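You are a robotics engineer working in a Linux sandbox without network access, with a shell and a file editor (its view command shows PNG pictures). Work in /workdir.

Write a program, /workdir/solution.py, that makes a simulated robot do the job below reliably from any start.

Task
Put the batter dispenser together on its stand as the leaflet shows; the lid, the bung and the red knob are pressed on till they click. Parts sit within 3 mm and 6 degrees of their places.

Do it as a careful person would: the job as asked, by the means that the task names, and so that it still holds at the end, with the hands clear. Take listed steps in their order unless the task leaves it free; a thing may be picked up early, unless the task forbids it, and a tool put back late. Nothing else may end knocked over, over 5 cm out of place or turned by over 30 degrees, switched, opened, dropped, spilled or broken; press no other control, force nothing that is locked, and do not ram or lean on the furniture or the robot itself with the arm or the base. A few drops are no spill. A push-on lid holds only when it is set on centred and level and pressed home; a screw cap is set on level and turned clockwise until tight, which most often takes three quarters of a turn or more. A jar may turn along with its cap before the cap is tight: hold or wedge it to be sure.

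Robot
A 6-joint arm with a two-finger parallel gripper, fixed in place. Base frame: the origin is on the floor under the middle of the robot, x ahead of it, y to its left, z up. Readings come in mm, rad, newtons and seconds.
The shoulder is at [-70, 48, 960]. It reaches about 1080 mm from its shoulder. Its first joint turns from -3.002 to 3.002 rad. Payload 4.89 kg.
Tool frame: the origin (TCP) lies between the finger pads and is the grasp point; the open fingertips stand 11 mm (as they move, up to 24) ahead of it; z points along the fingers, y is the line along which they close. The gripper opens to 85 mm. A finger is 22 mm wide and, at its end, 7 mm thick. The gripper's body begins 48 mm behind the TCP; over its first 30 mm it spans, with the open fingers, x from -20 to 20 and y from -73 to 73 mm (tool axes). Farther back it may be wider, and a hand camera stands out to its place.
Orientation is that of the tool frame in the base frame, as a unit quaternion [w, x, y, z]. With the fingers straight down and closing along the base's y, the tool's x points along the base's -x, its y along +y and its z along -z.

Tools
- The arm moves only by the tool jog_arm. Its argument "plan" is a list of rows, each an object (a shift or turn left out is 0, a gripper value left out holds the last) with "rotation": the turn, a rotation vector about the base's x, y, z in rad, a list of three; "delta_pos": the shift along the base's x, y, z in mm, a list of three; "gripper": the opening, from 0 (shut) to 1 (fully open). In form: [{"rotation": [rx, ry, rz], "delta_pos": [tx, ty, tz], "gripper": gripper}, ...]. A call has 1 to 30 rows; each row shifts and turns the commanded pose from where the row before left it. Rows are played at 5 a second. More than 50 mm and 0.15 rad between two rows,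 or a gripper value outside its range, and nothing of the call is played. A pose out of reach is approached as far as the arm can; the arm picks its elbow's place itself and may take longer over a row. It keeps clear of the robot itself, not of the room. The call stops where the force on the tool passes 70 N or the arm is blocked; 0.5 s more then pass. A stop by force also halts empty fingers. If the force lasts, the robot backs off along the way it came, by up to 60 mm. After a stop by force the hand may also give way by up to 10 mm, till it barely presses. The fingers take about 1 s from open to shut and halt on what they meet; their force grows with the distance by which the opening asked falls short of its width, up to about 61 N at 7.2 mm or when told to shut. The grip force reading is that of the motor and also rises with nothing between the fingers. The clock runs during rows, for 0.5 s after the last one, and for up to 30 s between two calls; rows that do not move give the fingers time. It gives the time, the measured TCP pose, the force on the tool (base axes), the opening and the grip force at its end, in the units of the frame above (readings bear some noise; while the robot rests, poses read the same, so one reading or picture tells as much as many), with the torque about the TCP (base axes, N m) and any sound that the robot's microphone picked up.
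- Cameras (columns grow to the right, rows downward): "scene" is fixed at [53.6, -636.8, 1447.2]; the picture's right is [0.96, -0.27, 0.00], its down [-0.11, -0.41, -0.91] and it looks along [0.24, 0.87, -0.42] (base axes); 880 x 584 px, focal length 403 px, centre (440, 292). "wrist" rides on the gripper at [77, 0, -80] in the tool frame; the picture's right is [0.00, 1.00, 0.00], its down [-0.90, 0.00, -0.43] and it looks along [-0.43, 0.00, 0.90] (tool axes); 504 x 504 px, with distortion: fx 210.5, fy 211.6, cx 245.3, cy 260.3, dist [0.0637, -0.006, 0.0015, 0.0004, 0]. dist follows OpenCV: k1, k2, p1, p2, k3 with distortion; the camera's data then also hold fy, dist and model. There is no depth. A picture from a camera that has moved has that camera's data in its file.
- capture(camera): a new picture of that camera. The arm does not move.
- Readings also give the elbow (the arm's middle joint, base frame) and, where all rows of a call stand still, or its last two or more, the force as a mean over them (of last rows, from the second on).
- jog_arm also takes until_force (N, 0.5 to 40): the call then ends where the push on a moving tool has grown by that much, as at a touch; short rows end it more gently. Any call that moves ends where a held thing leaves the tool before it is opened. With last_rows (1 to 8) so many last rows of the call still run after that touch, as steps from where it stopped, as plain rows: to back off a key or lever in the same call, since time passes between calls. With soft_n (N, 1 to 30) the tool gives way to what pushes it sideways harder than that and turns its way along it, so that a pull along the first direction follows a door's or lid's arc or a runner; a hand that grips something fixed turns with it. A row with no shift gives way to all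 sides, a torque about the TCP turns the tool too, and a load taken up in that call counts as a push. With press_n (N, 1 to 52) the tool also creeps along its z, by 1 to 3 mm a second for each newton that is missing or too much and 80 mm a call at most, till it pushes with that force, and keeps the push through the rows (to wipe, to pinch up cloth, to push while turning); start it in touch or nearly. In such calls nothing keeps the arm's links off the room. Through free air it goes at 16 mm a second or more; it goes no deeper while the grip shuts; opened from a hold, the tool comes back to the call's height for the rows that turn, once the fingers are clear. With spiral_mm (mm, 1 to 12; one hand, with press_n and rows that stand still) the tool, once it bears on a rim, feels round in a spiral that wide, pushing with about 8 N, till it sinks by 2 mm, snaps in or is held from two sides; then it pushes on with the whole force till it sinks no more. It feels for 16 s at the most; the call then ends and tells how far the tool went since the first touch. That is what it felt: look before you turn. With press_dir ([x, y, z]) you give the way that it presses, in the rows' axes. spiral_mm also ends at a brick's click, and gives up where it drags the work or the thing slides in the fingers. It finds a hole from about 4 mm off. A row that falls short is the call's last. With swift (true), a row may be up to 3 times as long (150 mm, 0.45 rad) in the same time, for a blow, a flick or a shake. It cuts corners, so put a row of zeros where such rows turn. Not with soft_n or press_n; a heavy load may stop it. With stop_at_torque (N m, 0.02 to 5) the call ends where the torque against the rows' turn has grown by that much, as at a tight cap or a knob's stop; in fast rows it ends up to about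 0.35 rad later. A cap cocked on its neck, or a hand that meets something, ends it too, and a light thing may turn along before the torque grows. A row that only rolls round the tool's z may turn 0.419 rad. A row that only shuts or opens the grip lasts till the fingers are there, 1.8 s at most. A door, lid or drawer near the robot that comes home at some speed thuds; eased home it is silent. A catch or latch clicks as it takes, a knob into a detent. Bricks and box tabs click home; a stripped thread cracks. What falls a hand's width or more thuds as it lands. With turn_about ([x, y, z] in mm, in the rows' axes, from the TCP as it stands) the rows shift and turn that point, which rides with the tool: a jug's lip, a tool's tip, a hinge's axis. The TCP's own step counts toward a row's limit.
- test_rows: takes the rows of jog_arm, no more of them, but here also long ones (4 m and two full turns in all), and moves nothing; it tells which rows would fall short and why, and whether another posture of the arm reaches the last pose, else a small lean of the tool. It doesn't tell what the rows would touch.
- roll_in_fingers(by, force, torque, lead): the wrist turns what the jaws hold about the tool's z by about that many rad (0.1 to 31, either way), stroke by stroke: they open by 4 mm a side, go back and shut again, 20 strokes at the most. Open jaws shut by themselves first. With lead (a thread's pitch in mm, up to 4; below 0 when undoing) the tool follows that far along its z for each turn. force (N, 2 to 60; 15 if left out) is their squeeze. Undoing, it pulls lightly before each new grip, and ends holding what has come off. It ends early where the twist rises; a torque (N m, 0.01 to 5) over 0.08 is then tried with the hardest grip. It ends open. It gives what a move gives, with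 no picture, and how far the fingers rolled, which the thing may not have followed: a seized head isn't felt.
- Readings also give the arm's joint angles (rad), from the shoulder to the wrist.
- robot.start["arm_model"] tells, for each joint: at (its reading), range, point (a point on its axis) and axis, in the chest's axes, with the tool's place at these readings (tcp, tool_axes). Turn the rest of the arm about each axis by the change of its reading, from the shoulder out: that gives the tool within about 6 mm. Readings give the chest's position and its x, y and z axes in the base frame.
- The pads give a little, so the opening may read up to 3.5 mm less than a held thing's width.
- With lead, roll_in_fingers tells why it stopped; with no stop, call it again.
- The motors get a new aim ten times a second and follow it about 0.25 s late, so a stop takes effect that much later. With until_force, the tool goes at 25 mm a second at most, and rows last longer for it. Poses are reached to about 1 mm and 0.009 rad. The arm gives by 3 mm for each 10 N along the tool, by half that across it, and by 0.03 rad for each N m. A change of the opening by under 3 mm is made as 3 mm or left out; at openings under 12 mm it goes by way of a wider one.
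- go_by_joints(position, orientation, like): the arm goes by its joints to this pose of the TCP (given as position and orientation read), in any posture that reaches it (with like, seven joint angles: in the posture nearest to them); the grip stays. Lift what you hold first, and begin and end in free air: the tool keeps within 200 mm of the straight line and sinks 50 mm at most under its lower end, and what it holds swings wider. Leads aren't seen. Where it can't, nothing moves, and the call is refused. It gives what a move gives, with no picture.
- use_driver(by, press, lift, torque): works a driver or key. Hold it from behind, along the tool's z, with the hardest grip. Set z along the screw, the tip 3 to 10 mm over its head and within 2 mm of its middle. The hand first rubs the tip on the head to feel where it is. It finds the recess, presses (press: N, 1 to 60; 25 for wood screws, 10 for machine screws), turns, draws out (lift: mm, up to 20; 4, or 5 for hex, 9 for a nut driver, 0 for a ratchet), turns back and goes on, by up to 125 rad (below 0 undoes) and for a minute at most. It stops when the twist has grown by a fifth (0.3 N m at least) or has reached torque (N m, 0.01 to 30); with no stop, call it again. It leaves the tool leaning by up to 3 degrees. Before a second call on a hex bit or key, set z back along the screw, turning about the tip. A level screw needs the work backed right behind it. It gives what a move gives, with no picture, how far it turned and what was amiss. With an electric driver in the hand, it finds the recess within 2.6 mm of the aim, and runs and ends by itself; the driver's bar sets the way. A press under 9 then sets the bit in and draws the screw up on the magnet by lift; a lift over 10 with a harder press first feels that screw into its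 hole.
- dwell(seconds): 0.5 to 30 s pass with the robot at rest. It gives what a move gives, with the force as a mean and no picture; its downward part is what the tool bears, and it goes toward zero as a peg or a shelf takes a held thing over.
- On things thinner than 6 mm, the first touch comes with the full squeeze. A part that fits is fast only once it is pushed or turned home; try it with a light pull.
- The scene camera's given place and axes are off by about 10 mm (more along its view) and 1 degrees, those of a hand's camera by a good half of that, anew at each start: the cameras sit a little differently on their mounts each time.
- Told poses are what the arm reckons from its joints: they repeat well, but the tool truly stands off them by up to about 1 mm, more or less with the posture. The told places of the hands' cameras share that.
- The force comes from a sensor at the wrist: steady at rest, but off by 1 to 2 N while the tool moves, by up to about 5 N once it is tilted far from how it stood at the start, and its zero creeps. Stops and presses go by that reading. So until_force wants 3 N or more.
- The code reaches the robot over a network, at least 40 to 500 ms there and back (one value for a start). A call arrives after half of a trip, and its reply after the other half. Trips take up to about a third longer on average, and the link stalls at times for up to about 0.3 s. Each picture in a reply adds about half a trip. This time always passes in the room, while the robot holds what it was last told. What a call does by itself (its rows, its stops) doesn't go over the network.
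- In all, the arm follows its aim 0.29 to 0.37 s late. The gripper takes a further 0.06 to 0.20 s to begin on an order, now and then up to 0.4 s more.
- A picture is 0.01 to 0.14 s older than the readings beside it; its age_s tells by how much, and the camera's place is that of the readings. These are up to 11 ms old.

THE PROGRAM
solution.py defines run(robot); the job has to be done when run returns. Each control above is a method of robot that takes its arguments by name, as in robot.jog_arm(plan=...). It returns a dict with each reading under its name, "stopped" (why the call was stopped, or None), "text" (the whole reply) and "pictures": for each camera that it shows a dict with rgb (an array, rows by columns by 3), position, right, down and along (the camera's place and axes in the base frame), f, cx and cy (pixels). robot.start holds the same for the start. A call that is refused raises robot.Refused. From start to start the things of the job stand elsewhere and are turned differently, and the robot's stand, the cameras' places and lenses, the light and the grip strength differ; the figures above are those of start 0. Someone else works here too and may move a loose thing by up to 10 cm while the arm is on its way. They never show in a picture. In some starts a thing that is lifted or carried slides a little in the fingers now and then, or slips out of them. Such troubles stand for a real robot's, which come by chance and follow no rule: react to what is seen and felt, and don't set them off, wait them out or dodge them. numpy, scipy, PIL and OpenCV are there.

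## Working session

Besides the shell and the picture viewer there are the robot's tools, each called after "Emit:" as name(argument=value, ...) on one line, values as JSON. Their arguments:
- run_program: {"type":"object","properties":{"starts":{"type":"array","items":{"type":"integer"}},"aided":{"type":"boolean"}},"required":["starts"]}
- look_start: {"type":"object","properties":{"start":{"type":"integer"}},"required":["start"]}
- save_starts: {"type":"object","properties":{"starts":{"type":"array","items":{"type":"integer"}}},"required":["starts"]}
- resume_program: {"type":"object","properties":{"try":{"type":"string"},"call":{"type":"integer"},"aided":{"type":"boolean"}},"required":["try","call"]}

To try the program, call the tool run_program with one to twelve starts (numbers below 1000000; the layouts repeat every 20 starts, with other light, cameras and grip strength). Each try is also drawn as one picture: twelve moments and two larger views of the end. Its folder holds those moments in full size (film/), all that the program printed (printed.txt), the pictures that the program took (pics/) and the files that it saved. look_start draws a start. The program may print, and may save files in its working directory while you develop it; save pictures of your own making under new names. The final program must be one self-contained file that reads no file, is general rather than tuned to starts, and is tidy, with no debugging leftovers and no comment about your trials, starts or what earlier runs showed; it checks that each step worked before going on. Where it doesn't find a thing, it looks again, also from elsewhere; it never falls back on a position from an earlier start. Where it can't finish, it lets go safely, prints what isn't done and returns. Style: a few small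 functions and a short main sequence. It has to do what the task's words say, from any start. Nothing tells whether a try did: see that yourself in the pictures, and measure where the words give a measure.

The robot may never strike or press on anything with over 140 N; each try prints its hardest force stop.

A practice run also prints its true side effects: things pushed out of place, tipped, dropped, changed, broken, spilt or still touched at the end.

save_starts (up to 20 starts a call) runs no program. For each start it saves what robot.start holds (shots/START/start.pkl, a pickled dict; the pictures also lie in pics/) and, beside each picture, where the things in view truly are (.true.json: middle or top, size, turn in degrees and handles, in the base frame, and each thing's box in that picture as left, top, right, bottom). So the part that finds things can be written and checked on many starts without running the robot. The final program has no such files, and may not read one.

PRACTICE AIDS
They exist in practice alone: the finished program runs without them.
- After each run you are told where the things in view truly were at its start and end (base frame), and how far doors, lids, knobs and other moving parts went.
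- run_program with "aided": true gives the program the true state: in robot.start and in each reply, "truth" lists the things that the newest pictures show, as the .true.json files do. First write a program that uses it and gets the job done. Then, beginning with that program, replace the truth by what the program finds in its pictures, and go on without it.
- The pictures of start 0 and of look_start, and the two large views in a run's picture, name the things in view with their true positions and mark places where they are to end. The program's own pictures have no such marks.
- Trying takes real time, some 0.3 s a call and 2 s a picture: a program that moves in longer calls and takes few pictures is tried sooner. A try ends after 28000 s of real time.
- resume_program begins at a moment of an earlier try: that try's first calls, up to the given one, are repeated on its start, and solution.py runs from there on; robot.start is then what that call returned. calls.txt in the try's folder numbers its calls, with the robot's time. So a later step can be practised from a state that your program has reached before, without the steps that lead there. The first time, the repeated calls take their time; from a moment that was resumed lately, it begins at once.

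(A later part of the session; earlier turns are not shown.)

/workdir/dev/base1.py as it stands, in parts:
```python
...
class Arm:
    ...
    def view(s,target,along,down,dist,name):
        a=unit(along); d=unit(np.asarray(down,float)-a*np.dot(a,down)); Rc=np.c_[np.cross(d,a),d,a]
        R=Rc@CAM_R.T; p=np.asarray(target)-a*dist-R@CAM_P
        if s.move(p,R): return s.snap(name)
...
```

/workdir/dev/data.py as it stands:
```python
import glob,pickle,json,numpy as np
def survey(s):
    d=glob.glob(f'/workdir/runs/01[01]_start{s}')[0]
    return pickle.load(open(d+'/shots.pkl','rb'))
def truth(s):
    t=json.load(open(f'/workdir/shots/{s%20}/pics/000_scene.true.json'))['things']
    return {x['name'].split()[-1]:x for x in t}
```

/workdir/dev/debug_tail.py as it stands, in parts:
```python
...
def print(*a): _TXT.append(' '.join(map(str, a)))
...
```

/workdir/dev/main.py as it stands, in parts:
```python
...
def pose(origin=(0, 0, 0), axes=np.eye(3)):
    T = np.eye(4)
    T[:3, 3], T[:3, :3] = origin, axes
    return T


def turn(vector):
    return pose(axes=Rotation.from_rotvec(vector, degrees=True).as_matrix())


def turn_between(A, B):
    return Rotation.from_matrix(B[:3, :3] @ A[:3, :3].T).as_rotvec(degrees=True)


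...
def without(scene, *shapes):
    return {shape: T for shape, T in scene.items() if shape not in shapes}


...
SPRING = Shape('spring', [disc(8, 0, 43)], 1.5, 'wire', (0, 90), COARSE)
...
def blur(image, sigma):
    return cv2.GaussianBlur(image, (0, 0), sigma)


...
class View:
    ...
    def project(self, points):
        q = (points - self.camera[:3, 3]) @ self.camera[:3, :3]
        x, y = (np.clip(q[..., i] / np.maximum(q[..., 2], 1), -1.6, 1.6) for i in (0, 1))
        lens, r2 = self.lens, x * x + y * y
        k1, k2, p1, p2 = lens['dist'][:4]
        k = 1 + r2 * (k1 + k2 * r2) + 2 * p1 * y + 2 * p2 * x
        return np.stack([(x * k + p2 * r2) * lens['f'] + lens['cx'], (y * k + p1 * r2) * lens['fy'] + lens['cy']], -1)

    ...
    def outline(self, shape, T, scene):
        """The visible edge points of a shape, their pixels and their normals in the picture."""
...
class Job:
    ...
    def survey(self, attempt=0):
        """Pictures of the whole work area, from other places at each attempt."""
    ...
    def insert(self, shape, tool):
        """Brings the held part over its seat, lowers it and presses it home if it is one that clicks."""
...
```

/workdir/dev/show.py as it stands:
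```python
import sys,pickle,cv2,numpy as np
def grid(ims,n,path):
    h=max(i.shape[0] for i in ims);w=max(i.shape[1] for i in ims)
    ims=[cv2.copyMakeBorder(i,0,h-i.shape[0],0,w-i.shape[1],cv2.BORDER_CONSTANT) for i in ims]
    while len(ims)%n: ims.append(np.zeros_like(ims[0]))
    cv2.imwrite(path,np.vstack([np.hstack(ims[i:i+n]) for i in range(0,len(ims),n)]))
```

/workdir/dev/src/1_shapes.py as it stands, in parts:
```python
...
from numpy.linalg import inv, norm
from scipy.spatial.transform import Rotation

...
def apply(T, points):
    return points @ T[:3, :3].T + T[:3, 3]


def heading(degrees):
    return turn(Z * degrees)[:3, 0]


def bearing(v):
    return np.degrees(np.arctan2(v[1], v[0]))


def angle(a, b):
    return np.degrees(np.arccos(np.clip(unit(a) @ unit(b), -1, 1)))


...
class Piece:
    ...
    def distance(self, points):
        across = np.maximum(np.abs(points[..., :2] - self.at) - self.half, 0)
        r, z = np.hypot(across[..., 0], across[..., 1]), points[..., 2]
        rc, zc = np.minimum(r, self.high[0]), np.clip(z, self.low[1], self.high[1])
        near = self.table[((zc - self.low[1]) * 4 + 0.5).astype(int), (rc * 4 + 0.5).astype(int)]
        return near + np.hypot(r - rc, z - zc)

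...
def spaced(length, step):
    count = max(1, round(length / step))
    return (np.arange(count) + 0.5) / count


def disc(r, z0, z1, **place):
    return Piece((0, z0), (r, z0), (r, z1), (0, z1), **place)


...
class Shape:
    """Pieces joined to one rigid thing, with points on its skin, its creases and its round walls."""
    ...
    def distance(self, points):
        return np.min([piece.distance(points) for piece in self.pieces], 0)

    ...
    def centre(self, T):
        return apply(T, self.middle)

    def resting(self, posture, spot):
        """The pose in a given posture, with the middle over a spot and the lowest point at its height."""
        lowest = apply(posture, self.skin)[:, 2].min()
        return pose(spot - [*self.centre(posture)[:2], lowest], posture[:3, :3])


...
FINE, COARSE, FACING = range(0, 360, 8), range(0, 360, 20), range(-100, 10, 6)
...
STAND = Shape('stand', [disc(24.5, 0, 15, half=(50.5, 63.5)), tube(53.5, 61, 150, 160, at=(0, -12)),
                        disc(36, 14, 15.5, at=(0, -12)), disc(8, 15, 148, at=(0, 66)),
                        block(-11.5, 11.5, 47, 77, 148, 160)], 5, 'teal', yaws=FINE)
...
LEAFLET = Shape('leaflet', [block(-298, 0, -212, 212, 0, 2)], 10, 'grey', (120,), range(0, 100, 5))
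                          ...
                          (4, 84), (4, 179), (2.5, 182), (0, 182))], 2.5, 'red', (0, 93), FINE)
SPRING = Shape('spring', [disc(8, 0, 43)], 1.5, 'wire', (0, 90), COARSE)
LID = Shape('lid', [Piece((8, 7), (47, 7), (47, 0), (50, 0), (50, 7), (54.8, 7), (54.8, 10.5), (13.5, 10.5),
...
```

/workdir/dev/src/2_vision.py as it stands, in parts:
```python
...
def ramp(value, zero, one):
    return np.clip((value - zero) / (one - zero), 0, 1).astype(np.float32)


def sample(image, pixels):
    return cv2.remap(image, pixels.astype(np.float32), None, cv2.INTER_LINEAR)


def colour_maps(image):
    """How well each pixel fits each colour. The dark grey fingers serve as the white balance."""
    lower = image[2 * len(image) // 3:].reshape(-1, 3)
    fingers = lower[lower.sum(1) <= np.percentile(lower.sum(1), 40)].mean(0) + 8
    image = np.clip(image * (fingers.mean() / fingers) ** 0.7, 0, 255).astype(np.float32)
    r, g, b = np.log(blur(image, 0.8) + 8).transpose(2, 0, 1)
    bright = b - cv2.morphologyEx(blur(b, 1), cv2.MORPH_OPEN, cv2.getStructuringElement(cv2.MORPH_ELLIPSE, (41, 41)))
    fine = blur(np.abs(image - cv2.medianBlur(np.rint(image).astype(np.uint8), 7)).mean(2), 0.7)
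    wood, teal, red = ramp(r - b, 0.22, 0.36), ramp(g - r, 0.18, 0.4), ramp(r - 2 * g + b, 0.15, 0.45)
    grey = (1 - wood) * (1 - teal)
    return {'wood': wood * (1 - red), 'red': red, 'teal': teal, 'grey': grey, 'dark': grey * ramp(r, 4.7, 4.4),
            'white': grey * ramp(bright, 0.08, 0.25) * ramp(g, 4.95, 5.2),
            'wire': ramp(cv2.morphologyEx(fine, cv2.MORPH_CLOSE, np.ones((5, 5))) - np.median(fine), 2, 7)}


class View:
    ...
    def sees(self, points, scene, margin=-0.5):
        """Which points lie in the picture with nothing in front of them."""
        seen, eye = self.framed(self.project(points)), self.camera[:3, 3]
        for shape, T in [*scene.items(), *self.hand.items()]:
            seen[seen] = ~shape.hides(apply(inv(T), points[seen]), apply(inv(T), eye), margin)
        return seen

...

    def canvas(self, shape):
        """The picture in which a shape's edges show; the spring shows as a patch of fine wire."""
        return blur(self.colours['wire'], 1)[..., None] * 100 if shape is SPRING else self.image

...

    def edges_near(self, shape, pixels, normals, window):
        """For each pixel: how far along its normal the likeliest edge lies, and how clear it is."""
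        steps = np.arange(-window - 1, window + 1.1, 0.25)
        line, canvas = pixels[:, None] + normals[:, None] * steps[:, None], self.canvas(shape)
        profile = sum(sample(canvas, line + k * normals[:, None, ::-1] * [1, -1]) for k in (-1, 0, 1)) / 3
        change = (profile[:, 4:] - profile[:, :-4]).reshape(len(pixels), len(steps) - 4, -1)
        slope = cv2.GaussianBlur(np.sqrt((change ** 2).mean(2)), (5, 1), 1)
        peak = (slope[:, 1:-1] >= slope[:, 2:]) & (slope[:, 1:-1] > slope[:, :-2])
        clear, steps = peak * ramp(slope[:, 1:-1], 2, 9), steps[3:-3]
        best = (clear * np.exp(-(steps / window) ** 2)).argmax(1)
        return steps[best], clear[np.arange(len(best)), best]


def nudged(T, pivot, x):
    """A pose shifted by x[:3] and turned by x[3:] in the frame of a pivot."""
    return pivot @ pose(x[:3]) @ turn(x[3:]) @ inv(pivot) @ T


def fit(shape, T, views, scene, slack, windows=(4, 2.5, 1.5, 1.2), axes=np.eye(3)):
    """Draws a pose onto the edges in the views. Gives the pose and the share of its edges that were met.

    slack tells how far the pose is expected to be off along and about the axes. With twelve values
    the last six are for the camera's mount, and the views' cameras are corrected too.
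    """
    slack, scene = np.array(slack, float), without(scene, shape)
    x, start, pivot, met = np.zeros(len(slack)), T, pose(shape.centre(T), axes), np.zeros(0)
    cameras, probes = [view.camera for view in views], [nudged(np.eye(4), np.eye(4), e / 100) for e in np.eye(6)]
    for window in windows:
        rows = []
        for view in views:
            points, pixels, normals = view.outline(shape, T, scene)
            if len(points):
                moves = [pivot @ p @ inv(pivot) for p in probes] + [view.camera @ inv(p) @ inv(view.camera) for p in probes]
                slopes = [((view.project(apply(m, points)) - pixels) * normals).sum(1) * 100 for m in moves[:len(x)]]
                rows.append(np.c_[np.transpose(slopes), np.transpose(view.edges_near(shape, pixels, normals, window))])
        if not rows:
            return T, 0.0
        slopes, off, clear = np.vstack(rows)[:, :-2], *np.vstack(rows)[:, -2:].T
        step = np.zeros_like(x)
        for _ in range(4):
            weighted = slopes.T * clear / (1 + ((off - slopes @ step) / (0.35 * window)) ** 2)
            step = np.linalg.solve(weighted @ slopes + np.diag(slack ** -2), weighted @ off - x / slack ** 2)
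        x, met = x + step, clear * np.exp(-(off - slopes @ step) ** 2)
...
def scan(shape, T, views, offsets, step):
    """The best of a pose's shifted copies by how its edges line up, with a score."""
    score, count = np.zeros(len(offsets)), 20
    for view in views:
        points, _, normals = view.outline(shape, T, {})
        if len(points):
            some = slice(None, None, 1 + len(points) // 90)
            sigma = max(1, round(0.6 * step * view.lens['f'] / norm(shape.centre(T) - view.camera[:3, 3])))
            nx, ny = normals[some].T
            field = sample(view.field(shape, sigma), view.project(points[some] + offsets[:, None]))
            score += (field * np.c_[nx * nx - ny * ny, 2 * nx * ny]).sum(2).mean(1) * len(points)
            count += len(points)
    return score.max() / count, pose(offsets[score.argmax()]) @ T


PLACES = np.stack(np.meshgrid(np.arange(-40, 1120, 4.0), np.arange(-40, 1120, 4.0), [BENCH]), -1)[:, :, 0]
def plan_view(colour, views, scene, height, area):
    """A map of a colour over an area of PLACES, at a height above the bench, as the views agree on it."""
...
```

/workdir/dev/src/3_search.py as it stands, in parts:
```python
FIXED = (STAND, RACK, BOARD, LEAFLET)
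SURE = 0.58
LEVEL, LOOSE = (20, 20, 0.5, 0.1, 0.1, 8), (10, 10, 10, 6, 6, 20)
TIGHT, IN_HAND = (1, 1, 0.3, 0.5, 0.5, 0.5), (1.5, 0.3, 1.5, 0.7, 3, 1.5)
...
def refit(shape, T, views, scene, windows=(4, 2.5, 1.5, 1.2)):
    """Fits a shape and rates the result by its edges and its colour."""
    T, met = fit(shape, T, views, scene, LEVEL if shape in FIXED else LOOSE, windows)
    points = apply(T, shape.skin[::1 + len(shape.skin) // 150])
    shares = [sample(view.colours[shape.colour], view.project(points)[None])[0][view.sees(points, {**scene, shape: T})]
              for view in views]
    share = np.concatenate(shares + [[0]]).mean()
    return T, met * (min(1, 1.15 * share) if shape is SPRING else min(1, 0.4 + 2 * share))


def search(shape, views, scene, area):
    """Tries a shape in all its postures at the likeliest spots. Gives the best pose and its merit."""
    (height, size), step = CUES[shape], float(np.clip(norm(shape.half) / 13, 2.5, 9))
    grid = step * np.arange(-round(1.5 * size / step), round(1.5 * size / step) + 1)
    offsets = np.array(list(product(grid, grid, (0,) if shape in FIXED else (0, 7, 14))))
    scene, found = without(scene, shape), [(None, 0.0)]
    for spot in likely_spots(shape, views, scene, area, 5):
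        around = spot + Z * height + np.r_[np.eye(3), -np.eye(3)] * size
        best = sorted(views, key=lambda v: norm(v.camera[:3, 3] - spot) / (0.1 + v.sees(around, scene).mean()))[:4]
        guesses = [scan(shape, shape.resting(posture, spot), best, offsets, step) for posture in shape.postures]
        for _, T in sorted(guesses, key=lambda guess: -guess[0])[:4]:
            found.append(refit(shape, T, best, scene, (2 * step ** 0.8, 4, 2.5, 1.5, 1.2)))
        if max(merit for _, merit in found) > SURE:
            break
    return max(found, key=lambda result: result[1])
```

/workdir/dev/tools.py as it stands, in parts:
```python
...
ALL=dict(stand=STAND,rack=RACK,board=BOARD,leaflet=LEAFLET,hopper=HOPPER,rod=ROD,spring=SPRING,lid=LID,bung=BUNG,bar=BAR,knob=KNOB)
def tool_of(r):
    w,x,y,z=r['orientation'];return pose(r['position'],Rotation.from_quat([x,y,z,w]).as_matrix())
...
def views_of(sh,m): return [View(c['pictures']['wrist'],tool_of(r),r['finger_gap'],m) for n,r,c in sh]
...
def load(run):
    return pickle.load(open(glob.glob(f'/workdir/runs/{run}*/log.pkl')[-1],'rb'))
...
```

View /workdir/tmp/o.png

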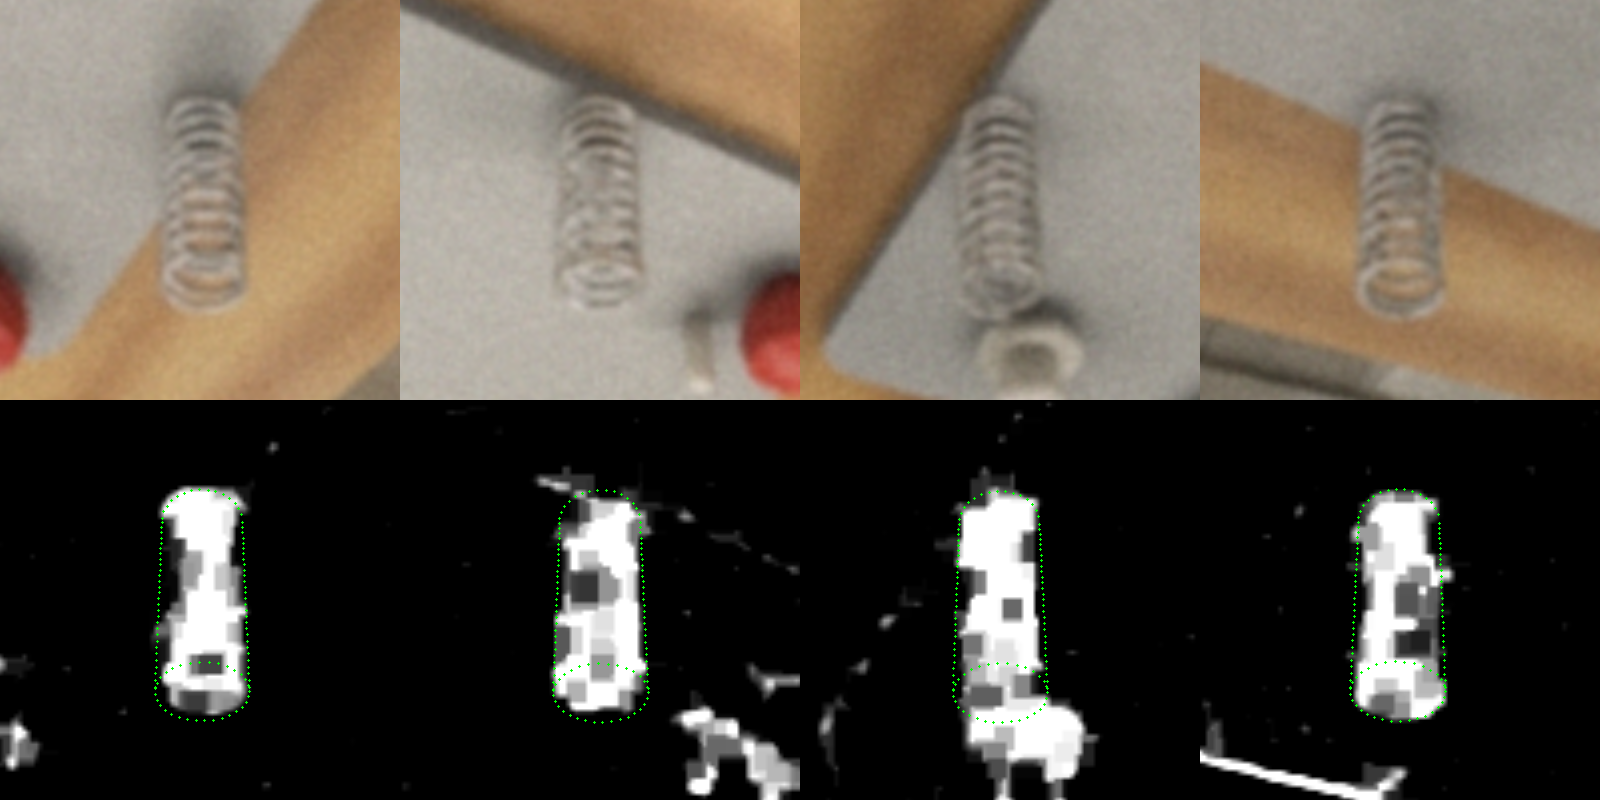

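```bash
cd /workdir && cat > tmp/c2.py <<'E'
import sys;sys.path.insert(0,'dev')
from tools import *
st,LOG,EV=load(sys.argv[1]);P=tool_of(st);E=[];D=[];R=[];N=[]
for i,(n,k,o) in enumerate(LOG):
    if n!='jog_arm': continue
    C=P
    for r in k['plan']:
        C=pose(C[:3,3]+r.get('delta_pos',[0,0,0]),turn(np.degrees(r.get('rotation',[0,0,0])))[:3,:3]@C[:3,:3])
    T=tool_of(o)
    if not o['stopped']: E.append((T-C)[:3,3]);D.append((C-P)[:3,3]);R.append(turn_between(C,T));N.append(len(k['plan']))
    if 50<i<105: print(i+1,len(k['plan']),(C-P)[:3,3].round(1),(T-C)[:3,3].round(1),turn_between(C,T).round(2),o['wrist_force'],str(o['stopped'])[:10],k['plan'][0].get('gripper',''))
    P=T
E=np.array(E);R=np.array(R)
print(len(E),E.mean(0),E.std(0),[np.corrcoef(E[1:,j],E[:-1,j])[0,1].round(2) for j in range(3)],[np.corrcoef(E[2:,j],E[:-2,j])[0,1].round(2) for j in range(3)])
print(R.std(0),[np.corrcoef(R[1:,j],R[:-1,j])[0,1].round(2) for j in range(3)])
print(np.cumsum(E,0)[::12].round(1))
E
python tmp/c2.py 013; python - <<'E'
import sys;sys.path.insert(0,'/workdir/dev')
from data import *
for s in range(20):
    t=truth(s)
    print(s,{k:(t[k]['centre'][2],t[k]['tilt']) for k in('spring','lid','bung','bar','knob') if k in t})
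E
```

```text
52 2 [-0.3  0.3 -0.2] [ 0.3 -0.2  0.4] [-0.11 -0.05  0.05] [-0.9, 0.1, -0.1] None 
53 2 [0. 0. 0.] [0.1 0.  0.1] [0. 0. 0.] [-1.0, -0.3, 0.0] None 0.2
54 2 [-0.4  0.2 -0.5] [-0.5  0.1 -0.4] [-0.11 -0.05  0.05] [-0.5, -0.3, 0.0] None 
56 13 [  0.5  -0.1 -44.6] [-0.4  0.3  0.4] [-0.11 -0.05  0.05] [-1.0, -0.1, 0.4] None 
57 2 [0. 0. 0.] [0.  0.1 0.1] [ 0.38  0.43 -0.  ] [-1.1, -0.2, 0.0] None 0.0
58 6 [ 0.4 -0.4 44.5] [0.1 0.3 0. ] [-0.11 -0.05  0.05] [-0.9, -0.1, -2.6] None 
60 5 [ -8.9 -17.9 152.5] [-0.  -0.4  0.3] [0. 0. 0.] [-0.5, 0.2, -2.5] None 
61 12 [ 126.8 -167.6   -0.3] [-0.1  0.1  0.1] [ 0.08 -0.29 -0.15] [-0.9, 0.0, -2.4] None 
62 4 [  0.1  -0.1 -94. ] [-0.2  0.1  0.4] [-0.1   0.13 -0.15] [-0.5, 0.1, -2.3] None 
64 2 [ 1.1  0.1 -0.5] [ 0.   0.6 -0.2] [0.   0.04 0.21] [-0.7, 0.4, -2.8] None 
65 19 [ -0.   -0.6 -51.8] [0.2 0.5 1.5] [0.   0.04 0.21] [-0.8, 0.1, -1.9] stopped in 
66 2 [0. 0. 0.] [0.1 0.  0. ] [0. 0. 0.] [-0.8, 0.1, 0.0] None 0.1588235294117647
67 5 [ 0.  0. 50.] [-0.2 -0.2  0.1] [0. 0. 0.] [-0.4, 0.0, -0.4] None 
68 20 [ 58.4 -42.7  30.5] [0.4 0.4 0.1] [-0.03  0.13  0.11] [-0.8, 0.2, -0.6] None 
69 2 [0. 0. 0.] [0.  0.1 0. ] [0. 0. 0.] [-0.7, -0.2, -0.4] None 1.0
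71 20 [-40.3 -10.4  -0.1] [0.1 1.7 0.3] [-0.09 -0.22  0.  ] [-0.4, -0.3, 0.3] None 
72 2 [-0.1 -1.7 -0.3] [ 0.4 -0.3 -0.6] [ 0.1   0.23 -0.06] [-0.6, -1.0, 0.1] None 
74 26 [ -0.4  81.2 -12.9] [ 0.3 -1.1  0.9] [-0.07  0.07 -0.13] [-1.4, 0.3, 0.4] None 
75 2 [-0.3  1.1 -0.9] [-0.2  0.1 -0.3] [ 0.    0.16 -0.15] [-1.0, 0.7, 0.5] None 
77 6 [-202.2   33.3  -38.9] [-0.1 -0.4 -0.3] [ 0.28 -0.12  0.13] [-0.9, 1.2, 0.9] None 
79 19 [-41.8 -72.1   0.3] [0.9 0.4 0.1] [ 0.09 -0.15  0.02] [-0.3, -0.9, 0.9] None 
80 2 [-0.9 -0.4 -0.1] [ 0.4 -0.3  0.2] [ 0.12 -0.14 -0.09] [-0.4, -1.0, 0.9] None 
82 25 [ 72.2 -41.7  -0.2] [-0.7  1.6 -0.5] [ 0.1  -0.31  0.  ] [-0.5, -0.8, 0.1] None 
83 2 [ 0.7 -1.6  0.5] [ 0.  -0.   0.8] [-0.24  0.4   0.03] [-0.5, -0.7, 0.1] None 
85 19 [41.9 72.6 -0.8] [-0.7 -1.5  0.4] [ 0.44 -0.01  0.14] [-1.1, 0.1, -0.7] None 
86 2 [ 0.7  1.5 -0.4] [ 0.3  0.5 -0.3] [-0.06  0.15  0.13] [-0.8, 0.4, -0.8] None 
88 23 [-57.4 -12.9   8.7] [ 0.2 -0.5  0.3] [ 0.2  -0.02 -0.19] [-0.5, -0.2, 0.0] None 
89 2 [0. 0. 0.] [0. 0. 0.] [-0.16  0.02 -0.  ] [-0.5, -0.2, -0.4] None 0.25882352941176473
90 2 [-0.2  0.5 -0.3] [ 0.2 -0.5  0.3] [ 0.04  0.   -0.19] [-0.9, -0.4, -0.3] None 
92 13 [ -0.2   0.5 -45.3] [ 0.1  0.4 -1. ] [0.04 0.   0.38] [-1.0, -0.5, 0.3] None 
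93 2 [0. 0. 0.] [-0.1  0.   0.1] [ 0.    0.   -0.09] [-0.6, -0.4, 0.0] None 0.0
94 6 [ 0.  -0.4 45.9] [-0.2  0.3  0.6] [-0.42  0.22 -0.19] [-0.4, 0.3, -1.1] None 
96 5 [  0.    0.  157.6] [-0.2 -0.3  0.1] [ 0.07 -0.09  0.  ] [-0.7, -0.3, -0.9] None 
97 7 [ 2.042e+02 -4.340e+01 -1.000e-01] [ 0.5 -0.5  0. ] [-0.21 -0.35  0.16] [-0.8, -0.3, -0.6] None 
98 3 [ -0.5   0.5 -83.7] [ 0.1  0.9 -0.4] [ 0.42 -0.06  0.17] [-1.0, -0.6, -0.6] None 
100 2 [-0.4 -1.2  0.1] [-0.1 -0.1  0.2] [-0.08  0.16 -0.08] [-0.9, -0.4, -1.1] None 
101 22 [  0.1   0.1 -62.2] [-0.1 -0.2  1.5] [ 0.09 -0.03 -0.08] [-0.9, -0.3, 0.6] stopped in 
102 2 [0. 0. 0.] [0. 0. 0.] [0. 0. 0.] [-1.0, -0.2, 0.3] None 0.21058823529411763
103 6 [ 0.  0. 60.] [-0.1  0.1  0. ] [0. 0. 0.] [-1.0, -0.2, -0.6] None 
104 18 [ -3.8  18.7 -11.3] [ 0.9  0.1 -0.9] [-0.13 -0.03  0.24] [-0.7, 0.3, 0.1] None 
105 2 [-0.9 -0.1  0.9] [-0.   0.4  0.6] [ 0.04 -0.04 -0.17] [-1.2, -0.1, 0.0] None 
205 [-0.00336213  0.01612111  0.01521305] [0.47439993 0.50221368 0.47080544] [np.float64(-0.29), np.float64(-0.2), np.float64(-0.31)] [np.float64(-0.04), np.float64(-0.11), np.float64(-0.03)]
[0.19573388 0.18690351 0.15855588] [np.float64(-0.22), np.float64(-0.2), np.float64(-0.26)]
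[[-0.1  0.   0.3]
 [ 1.4  0.5  1.3]
 [-0.2  1.6  1.3]
 [-0.5  2.7  2.6]
 [ 0.1  3.8  3.8]
 [ 0.7  3.4  4. ]
 [ 2.4  2.9  4. ]
 [ 1.8  3.8  2.8]
 [ 0.8  3.1  2. ]
 [-0.2  2.8  1.9]
 [-0.7  1.7  0.8]
 [-2.1  2.5 -0.3]
 [-1.   2.9 -1.5]
 [-0.6  3.5 -0.1]
 [-0.9  5.6  0.2]
 [-0.3  4.   0.3]
 [-1.6  3.8  2.2]
 [-0.7  3.3  3.1]]
0 {'spring': (764.0, 0), 'lid': (759.0, 0), 'bung': (747.0, 111), 'bar': (750.0, 0), 'knob': (756.0, 0)}
1 {'spring': (764.0, 0), 'lid': (759.0, 0), 'bung': (747.0, 111), 'bar': (749.0, 14), 'knob': (756.0, 0)}
2 {'spring': (743.0, 90), 'lid': (759.0, 0), 'bung': (755.0, 0), 'bar': (750.0, 0), 'knob': (749.0, 137)}
3 {'spring': (764.0, 0), 'lid': (759.0, 0), 'bung': (755.0, 0), 'bar': (750.0, 0), 'knob': (756.0, 0)}
4 {'spring': (743.0, 90), 'lid': (759.0, 0), 'bung': (755.0, 0), 'bar': (750.0, 0), 'knob': (756.0, 0)}
5 {'spring': (764.0, 0), 'lid': (758.0, 8), 'bung': (755.0, 0), 'bar': (750.0, 0), 'knob': (750.0, 114)}
6 {'spring': (764.0, 0), 'lid': (759.0, 0), 'bung': (747.0, 111), 'bar': (750.0, 0), 'knob': (756.0, 0)}
7 {'spring': (764.0, 0), 'lid': (759.0, 0), 'bung': (755.0, 0), 'bar': (750.0, 12), 'knob': (749.0, 78)}
8 {'spring': (764.0, 0), 'lid': (759.0, 0), 'bung': (755.0, 0), 'bar': (746.0, 31), 'knob': (756.0, 0)}
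9 {'spring': (764.0, 0), 'lid': (759.0, 0), 'bung': (755.0, 0), 'bar': (750.0, 0), 'knob': (749.0, 138)}
10 {'spring': (764.0, 0), 'lid': (758.0, 8), 'bung': (755.0, 0), 'bar': (750.0, 0), 'knob': (749.0, 180)}
11 {'spring': (764.0, 0), 'lid': (759.0, 0), 'bung': (755.0, 0), 'bar': (750.0, 0), 'knob': (756.0, 0)}
12 {'spring': (764.0, 0), 'lid': (759.0, 0), 'bung': (755.0, 0), 'bar': (748.0, 15), 'knob': (756.0, 0)}
13 {'spring': (764.0, 0), 'lid': (759.0, 0), 'bung': (755.0, 0), 'bar': (750.0, 0), 'knob': (749.0, 99)}
14 {'spring': (764.0, 0), 'lid': (759.0, 0), 'bung': (755.0, 0), 'bar': (750.0, 0), 'knob': (748.0, 0)}
15 {'spring': (764.0, 0), 'lid': (759.0, 0), 'bung': (755.0, 0), 'bar': (750.0, 0), 'knob': (749.0, 99)}
16 {'spring': (764.0, 0), 'lid': (759.0, 0), 'bung': (748.0, 3), 'bar': (750.0, 0), 'knob': (756.0, 0)}
17 {'spring': (764.0, 0), 'lid': (759.0, 0), 'bung': (747.0, 111), 'bar': (750.0, 0), 'knob': (749.0, 180)}
18 {'spring': (764.0, 0), 'lid': (759.0, 0), 'bung': (755.0, 0), 'bar': (750.0, 12), 'knob': (756.0, 0)}
19 {'spring': (743.0, 90), 'lid': (759.0, 0), 'bung': (755.0, 0), 'bar': (750.0, 0), 'knob': (756.0, 0)}
```

```bash
cd /workdir && cat tmp/a.py; cat dev/par.sh; ls tmp | head -50
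```

```text
import sys;sys.path.insert(0,'dev')
from tools import *
mounts=pickle.load(open('dev/mounts.pkl','rb'))
for s in map(int,sys.argv[1:]):
    t=truth(s);V=views_of(survey(s),np.eye(4));scene={}
    area=norm(PLACES-BASE-Z*BENCH,axis=-1)<960
    out=[]
    for n in 'stand leaflet hopper rack board rod lid knob bar bung spring'.split():
        sh=ALL[n]
        t0=time.time();main.DBG.clear();T,q=search(sh,V,scene,area)
        if T is None: out.append(f'{n} NONE');continue
        if sh is STAND:
            T,q=fit(sh,T,V,{},LEVEL+(8,8,8,.7,.7,.7),(8,6,4,2.5,1.5,1.2));m=inv(V[0].told)@V[0].camera;out.append(f'{(m[:3,3]-mounts[s][:3]).round(1)}')
            wood=plan_view('wood',V,{},0,np.ones_like(area))
            hull=cv2.convexHull(np.argwhere(blur(wood,2)>0.4)[:,::-1].astype(np.int32));area&=cv2.fillConvexPoly(np.zeros(wood.shape,'u1'),hull,1)>0
            area&=norm(PLACES-T[:3,3],axis=-1)<500
        if sh is LEAFLET: area&=distance(PLACES,{LEAFLET:T@pose([0,0,200])},300)>200
        scene[sh]=T;second=max([d[4]*(0.5+0.5*min(1,2*d[5])) for d in main.DBG if norm(sh.centre(d[3])-sh.centre(T))>15],default=0)
        e=f" e{norm(sh.centre(T)-t[n]['centre']):.0f} t{angle(T[:3,2],Z)-t[n]['tilt']:.0f}" if n in t and n!='board' else f" y{bearing(T[:3,0]):.0f}"
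        out.append(f'{n[:3]} {q*100:.0f}/{second*100:.0f}{e}'+(f' {time.time()-t0:.0f}s' if len(sys.argv)<3 else ''))
    print(s,'|'.join(out),flush=True)
    grid([overlay(v,scene,k=1.3) for v in V],3,f'tmp/s{s}.png');pickle.dump(({k.name:v for k,v in scene.items()},m),open(f'tmp/scene{s}.pkl','wb'))
#!/bin/bash
# usage: par.sh script a b c ...  -> runs the script on the arguments in two processes
export OMP_NUM_THREADS=1 OPENBLAS_NUM_THREADS=1
s=$1; shift; A=(); B=(); i=0
for x in "$@"; do if ((i++%2)); then B+=($x); else A+=($x); fi; done
python $s "${A[@]}" > tmp/outA.txt 2>&1 & sleep 2; python $s "${B[@]}" > tmp/outB.txt 2>&1; wait
cat tmp/outA.txt tmp/outB.txt
a.py
all.png
b.py
c.py
c2.py
d.py
e.py
o.png
outA.txt
outB.txt
s20.png
s21.png
s22.png
s23.png
s24.png
s25.png
s26.png
s27.png
s28.png
s29.png
s30.png
s31.png
s32.png
s33.png
s34.png
s35.png
s36.png
s37.png
s38.png
s39.png
scene20.pkl
scene21.pkl
scene22.pkl
scene23.pkl
scene24.pkl
scene25.pkl
scene26.pkl
scene27.pkl
scene28.pkl
scene29.pkl
scene30.pkl
scene31.pkl
scene32.pkl
scene33.pkl
scene34.pkl
scene35.pkl
scene36.pkl
scene37.pkl
scene38.pkl
scene39.pkl
```

```bash
cd /workdir && cat > tmp/sp.py <<'E'
import sys;sys.path.insert(0,'dev')
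from tools import *
def wire_map(view,scene):
    free=np.ones(view.image.shape[:2],np.float32)
    for shape,T in without(scene,SPRING).items():
        for pixel in view.outline(shape,T,scene)[1]:
            cv2.circle(free,np.rint(pixel).astype(int),3,0,-1)
    return blur(view.colours['wire']*free,1.5)/(blur(free,1.5)+0.1)
if __name__=='__main__':
    ims=[]
    for s in map(int,sys.argv[1:]):
        sc,m=pickle.load(open(f'tmp/scene{s}.pkl','rb'));scene={ALL[k]:v for k,v in sc.items() if k!='spring'}
        V=views_of(survey(s),m);t=truth(s)['spring']
        for v in (V[3],V[4]):
            w=wire_map(v,scene)
            im=(np.dstack([w,w,np.maximum(w,v.colours['wire']*.6)])*255).clip(0,255).astype(np.uint8)
            cv2.circle(im,np.rint(v.project(np.array([t['centre']]))[0]).astype(int),22,(0,255,0),1)
            ims.append(im)
    grid(ims,4,'tmp/o.png')
E
python tmp/sp.py 22 23 27 30
```

```text
(no output)
```

View /workdir/tmp/o.png

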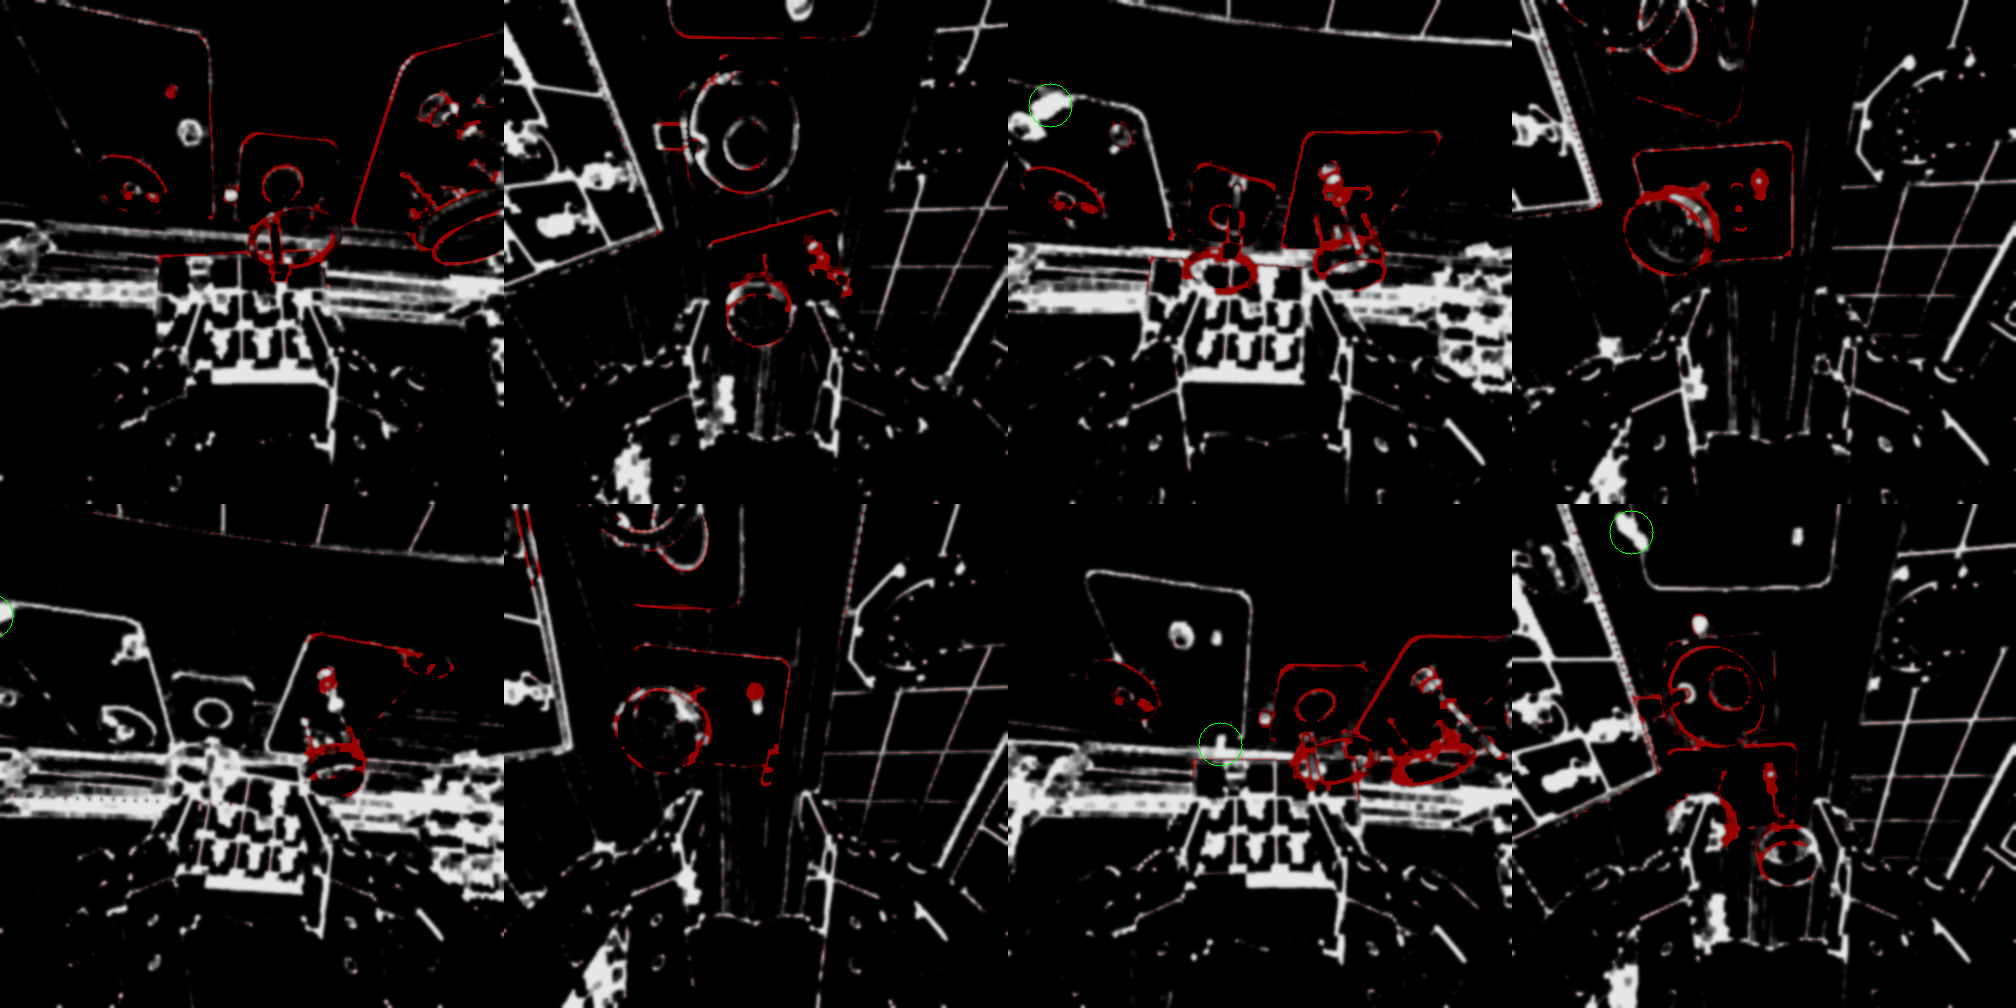

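```bash
cd /workdir && python - <<'E'
import re
p='dev/src/2_vision.py';s=open(p).read()
s=s.replace("""            'wire': ramp(cv2.morphologyEx(fine, cv2.MORPH_CLOSE, np.ones((5, 5))) - np.median(fine), 2, 7)}""",
"""            'fine': ramp(cv2.morphologyEx(fine, cv2.MORPH_CLOSE, np.ones((5, 5))) - np.median(fine), 2, 7)}""")
a=s.index("    def canvas(self, shape):");b=s.index("    def edges_near(")
s=s[:a]+'''    def mark_wire(self, scene):
        """Notes where the picture shows fine detail that is not the edge of a known thing."""
        if 'wire' not in self.colours:
            free, scene = np.ones(self.image.shape[:2], np.float32), without(scene, SPRING)
            for shape, T in scene.items():
                for pixel in self.outline(shape, T, scene)[1]:
                    cv2.circle(free, np.rint(pixel).astype(int), 3, 0, -1)
            self.colours['wire'] = blur(self.colours['fine'] * free, 1.5) / (blur(free, 1.5) + 0.1)

    def field(self, sigma):
        """Edge directions as doubled-angle vectors, blurred so that a nearby guess still scores."""
        if sigma not in self.fields:
            dy, dx = np.gradient(self.image, axis=(0, 1))
            double = np.dstack([(dx * dx - dy * dy).mean(2), (2 * dx * dy).mean(2)])
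            self.fields[sigma] = blur(double / (norm(double, axis=2, keepdims=True) + 25), sigma) * sigma
        return self.fields[sigma]

'''+s[b:]
s=s.replace("def edges_near(self, shape, pixels","def edges_near(self, pixels").replace("view.edges_near(shape, pixels","view.edges_near(pixels").replace("view.field(shape, sigma)","view.field(sigma)")
s=s.replace("""        line, canvas = pixels[:, None] + normals[:, None] * steps[:, None], self.canvas(shape)
        profile = sum(sample(canvas, line""","""        line = pixels[:, None] + normals[:, None] * steps[:, None]
        profile = sum(sample(self.image, line""")
s=s.replace('''def fit(shape, T, views,''','''def wire_cover(T, views, scene):
    """A function that tells how well copies of the spring's points, near a pose, cover a patch of wire."""
    patches = []
    for view in views:
        view.mark_wire(scene)
        wire, size = view.colours['wire'], 14 * view.lens['f'] / norm(SPRING.centre(T) - view.camera[:3, 3])
        patches.append((view, wire - blur(wire, size), view.sees(apply(T, COIL), without(scene, SPRING))))
    count = sum(seen.sum() for *_, seen in patches) + 0.3 * len(COIL)
    return lambda copies: sum(sample(patch, view.project(copies)) @ seen for view, patch, seen in patches) * 1.6 / count


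def fit_spring(T, views, scene, slack, axes):
    """The spring has no clear edges: it is moved about until it best covers a patch of wire."""
    cover, pivot = wire_cover(T, views, scene), pose(SPRING.centre(T), axes)
    best = minimize(lambda x: 0.004 * x @ x - cover(apply(nudged(T, pivot, x * slack), COIL)[None])[0], np.zeros(6),
                    method='Nelder-Mead', options={'initial_simplex': np.eye(7, 6) / 2, 'xatol': 0.03, 'fatol': 0.001})
    return nudged(T, pivot, best.x * slack), -best.fun


def fit(shape, T, views,''')
s=s.replace('''    slack, scene = np.array(slack, float), without(scene, shape)
''','''    slack, scene = np.array(slack, float), without(scene, shape)
    if shape is SPRING:
        return fit_spring(T, views, scene, slack, axes)
''')
open(p,'w').write(s)
p='dev/src/1_shapes.py';s=open(p).read()
s=s.replace("from scipy.spatial","from scipy.optimize import minimize\nfrom scipy.spatial")
s=s.replace("SPRING = Shape('spring', [disc(8, 0, 43)], 1.5, 'wire', (0, 90), COARSE)","SPRING = Shape('spring', [disc(8, 0, 43)], 1.5, 'wire', (0, 90), range(0, 180, 10))\nCOIL = np.array([heading(137.5 * k) * 7 + Z * (1 + 41 * t) for k, t in enumerate(spaced(90, 1))])")
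open(p,'w').write(s)
p='dev/src/3_search.py';s=open(p).read()
s=s.replace('''    T, met = fit(shape, T, views, scene, LEVEL if shape in FIXED else LOOSE, windows)
''','''    T, met = fit(shape, T, views, scene, LEVEL if shape in FIXED else LYING if shape is SPRING else LOOSE, windows)
''')
s=s.replace("met * (min(1, 1.15 * share) if shape is SPRING else min(1, 0.4 + 2 * share))","met * min(1, 0.4 + 2 * share)")
s=s.replace("LEVEL, LOOSE = (20, 20, 0.5, 0.1, 0.1, 8), (10, 10, 10, 6, 6, 20)","LEVEL, LOOSE, LYING = (20, 20, 0.5, 0.1, 0.1, 8), (10, 10, 10, 6, 6, 20), (4, 4, 1, 1, 1, 8)")
s=s.replace("(0,) if shape in FIXED else (0, 7, 14))))","(0,) if shape in FIXED else (0, 8) if shape is SPRING else (0, 7, 14))))")
s=s.replace('''    scene, found = without(scene, shape), [(None, 0.0)]
''','''    scene, found = without(scene, shape), [(None, 0.0)]
    for view in views if shape is SPRING else ():
        view.mark_wire(scene)
''')
s=s.replace('''        guesses = [scan(shape, shape.resting(posture, spot), best, offsets, step) for posture in shape.postures]
''','''        starts = [shape.resting(posture, spot) for posture in shape.postures]
        if shape is SPRING:
            cover = wire_cover(starts[0], best, scene)
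            scores = [cover(apply(T, COIL) + offsets[:, None]) for T in starts]
            guesses = [(score.max(), pose(offsets[score.argmax()]) @ T) for score, T in zip(scores, starts)]
        else:
            guesses = [scan(shape, T, best, offsets, step) for T in starts]
''')
open(p,'w').write(s)
E
cat > tmp/a.py <<'E'
import sys;sys.path.insert(0,'dev')
from tools import *
mounts=pickle.load(open('dev/mounts.pkl','rb'))
for s in map(int,sys.argv[1:]):
    t=truth(s);V=views_of(survey(s),np.eye(4));scene={}
    area=np.ones(PLACES.shape[:2],bool)
    out=[]
    for n in 'stand leaflet hopper rod rack board hopper rod lid knob bar bung'.split():
        sh=ALL[n]
        t0=time.time();T,q=search(sh,V,scene,area)
        if T is None: out.append(f'{n} NONE');continue
        if sh is STAND:
            T,q=fit(sh,T,V,{},(20, 20, 1.5, 0.1, 0.1, 8, 8, 8, 8, 0.7, 0.7, 0.7),(9,7,5,4,2.5,1.5,1.2));m=inv(V[0].told)@V[0].camera;out.append(f'{(m[:3,3]-mounts[s][:3]).round(1)}')
            wood=plan_view('wood',V,{},0,np.ones_like(area))
            hull=cv2.convexHull(np.argwhere(blur(wood,2)>0.4)[:,::-1].astype(np.int32));area&=cv2.fillConvexPoly(np.zeros(wood.shape,'u1'),hull,1)>0
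            area&=norm(PLACES-T[:3,3],axis=-1)<490
        if sh is LEAFLET: area&=distance(PLACES,{LEAFLET:T@pose([0,0,200])},300)>215
        scene[sh]=T
        e=f" e{norm(sh.centre(T)-t[n]['centre']):.0f} t{angle(T[:3,2],Z)-t[n]['tilt']:.0f}" if n in t and n!='board' else f" y{bearing(T[:3,0]):.0f}"
        out.append(f'{n[:3]} {q*100:.0f}{e}')
    print(s,'|'.join(out),flush=True)
    pickle.dump(({k.name:v for k,v in scene.items()},m,area),open(f'tmp/scene{s}.pkl','wb'))
E
time dev/par.sh tmp/a.py $(seq 20 39)
```

```text
20 [ 0.9 -3.   1. ]|sta 41 e24 t0|lea 60 y-122|hop 65 e2 t1|rod 67 e2 t0|rac 70 y-46|boa 69 y-51|hop 65 e2 t1|rod 69 e2 t0|lid 62 e1 t1|kno 94 e1 t3|bar 78 e1 t0|bun 63 e9 t-60
22 [-1.7 -1.3  0.6]|sta 73 e2 t0|lea 82 y-125|hop 63 e1 t1|rod 63 e1 t0|rac 60 y-30|boa 87 y-46|hop 66 e2 t1|rod 68 e1 t0|lid 68 e2 t1|kno 86 e2 t-80|bar 68 e2 t1|bun 85 e1 t2
24 [-3.  -2.8  0. ]|sta 46 e24 t0|lea 59 y-134|hop 60 e7 t0|rod 62 e6 t0|rac 55 y-44|boa 33 y-46|hop 61 e7 t1|rod 41 e9 t0|lid 56 e6 t2|kno 86 e14 t57|bar 64 e11 t2|bun 63 e6 t1
26 [ 5.7 -4.5 -1.7]|sta 76 e1 t0|lea 82 y-131|hop 64 e2 t0|rod 74 e1 t0|rac 27 y-52|boa 43 y-45|hop 65 e2 t1|rod 74 e1 t0|lid 67 e1 t1|kno 88 e1 t5|bar 82 e1 t1|bun 55 e1 t-66
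28 [-0.9 -0.6 -2.3]|sta 56 e17 t0|lea 79 y-137|hop 58 e3 t0|rod 65 e1 t0|rac 60 y-45|boa 73 y-50|hop 62 e3 t0|rod 68 e1 t0|lid 67 e1 t0|kno 87 e1 t4|bar 48 e3 t-24|bun 84 e1 t2
30 [ 0.2  0.6 -0.5]|sta 77 e0 t0|lea 88 y-131|hop 70 e0 t0|rod 62 e1 t0|rac 81 y-43|boa 78 y-45|hop 74 e0 t0|rod 68 e1 t0|lid 70 e0 t0|kno 86 e1 t-177|bar 87 e1 t0|bun 84 e0 t1
32 [ 0.7 -1.1 -0.4]|sta 60 e18 t0|lea 80 y-123|hop 54 e1 t1|rod 63 e1 t0|rac 36 y-52|boa 75 y-46|hop 54 e1 t1|rod 63 e1 t0|lid 73 e3 t1|kno 93 e2 t1|bar 80 e1 t-1|bun 84 e1 t1
34 [-5.7 -4.2  3.8]|sta 49 e18 t0|lea 81 y-127|hop 60 e2 t1|rod 63 e1 t1|rac 64 y-45|boa 73 y-48|hop 61 e2 t1|rod 64 e1 t0|lid 62 e1 t2|kno 78 e2 t2|bar 75 e2 t1|bun 74 e1 t0
36 [ 2.3 -0.5 -2.4]|sta 52 e17 t0|lea 83 y-132|hop 67 e2 t0|rod 68 e1 t0|rac 54 y-48|boa 73 y-45|hop 70 e2 t1|rod 70 e1 t0|lid 70 e1 t1|kno 90 e1 t4|bar 83 e0 t1|bun 81 e1 t-1
38 [ 0.8 -1.5 -0.1]|sta 59 e17 t0|lea 58 y-141|hop 66 e2 t1|rod 70 e0 t0|rac 54 y-44|boa 83 y-45|hop 71 e2 t1|rod 73 e0 t0|lid 71 e2 t1|kno 94 e2 t4|bar 63 e3 t-5|bun 81 e1 t0
21 [-1.3  3.6  5.4]|sta 76 e1 t0|lea 82 y-132|hop 64 e3 t0|rod 60 e1 t0|rac 69 y-38|boa 77 y-49|hop 70 e2 t1|rod 67 e1 t0|lid 72 e2 t1|kno 91 e1 t3|bar 80 e1 t-1|bun 78 e1 t-1
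23 [-0.4  1.2  0.3]|sta 76 e1 t0|lea 63 y-138|hop 66 e3 t1|rod 66 e1 t0|rac 76 y-42|boa 77 y-49|hop 67 e3 t1|rod 69 e1 t0|lid 70 e1 t0|kno 91 e1 t2|bar 86 e1 t0|bun 82 e1 t2
25 [ 0.8  0.9 -2.2]|sta 51 e18 t0|lea 78 y-130|hop 59 e2 t2|rod 61 e0 t0|rac 73 y-43|boa 71 y-38|hop 60 e2 t2|rod 63 e0 t0|lid 49 e7 t-3|kno 83 e1 t-48|bar 78 e0 t1|bun 78 e1 t1
27 [ 0.9 -4.7  2.4]|sta 79 e2 t0|lea 84 y-148|hop 67 e3 t0|rod 68 e2 t0|rac 73 y-51|boa 81 y-45|hop 71 e4 t1|rod 70 e2 t0|lid 70 e1 t1|kno 86 e2 t-4|bar 72 e2 t-1|bun 84 e1 t2
29 [ 2.3 -2.7  3.2]|sta 46 e17 t0|lea 84 y-142|hop 54 e4 t1|rod 60 e1 t0|rac 60 y-43|boa 66 y-38|hop 58 e3 t2|rod 62 e1 t0|lid 65 e1 t1|kno 75 e2 t-83|bar 77 e1 t2|bun 73 e2 t3
31 [ 0.1  2.5 -1.4]|sta 68 e1 t0|lea 90 y-153|hop 57 e3 t2|rod 60 e1 t0|rac 64 y-39|boa 74 y-44|hop 58 e3 t2|rod 61 e1 t0|lid 64 e1 t2|kno 91 e1 t4|bar 76 e2 t2|bun 73 e1 t4
33 [ 1.4 -0.7  0.2]|sta 48 e17 t0|lea 73 y-131|hop 50 e3 t1|rod 63 e1 t0|rac 54 y-40|boa 81 y-43|hop 59 e2 t1|rod 67 e1 t0|lid 71 e1 t1|kno 84 e1 t-20|bar 60 e9 t2|bun 87 e1 t2
35 [ 3.7  5.1 -6.3]|sta 29 e19 t0|lea 53 y-146|hop 54 e4 t0|rod 52 e3 t2|rac 53 y-34|boa 47 y-44|hop 54 e5 t1|rod 55 e3 t2|lid 48 e10 t4|kno 48 e11 t-43|bar 70 e4 t2|bun 59 e16 t4
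37 [0.3 0.5 0.1]|sta 74 e1 t0|lea 88 y-120|hop 66 e2 t0|rod 64 e1 t0|rac 74 y-46|boa 81 y-45|hop 70 e2 t0|rod 71 e1 t0|lid 72 e1 t0|kno 87 e1 t-179|bar 76 e3 t0|bun 66 e1 t9
39 [-0.3 -1.3 -0.6]|sta 55 e16 t0|lea 69 y-142|hop 59 e4 t0|rod 62 e2 t0|rac 68 y-48|boa 69 y-45|hop 62 e3 t0|rod 65 e2 t0|lid 61 e1 t1|kno 91 e1 t4|bar 60 e9 t1|bun 82 e1 t1
real	6m39.728s
user	12m30.879s
sys	0m1.002s
```

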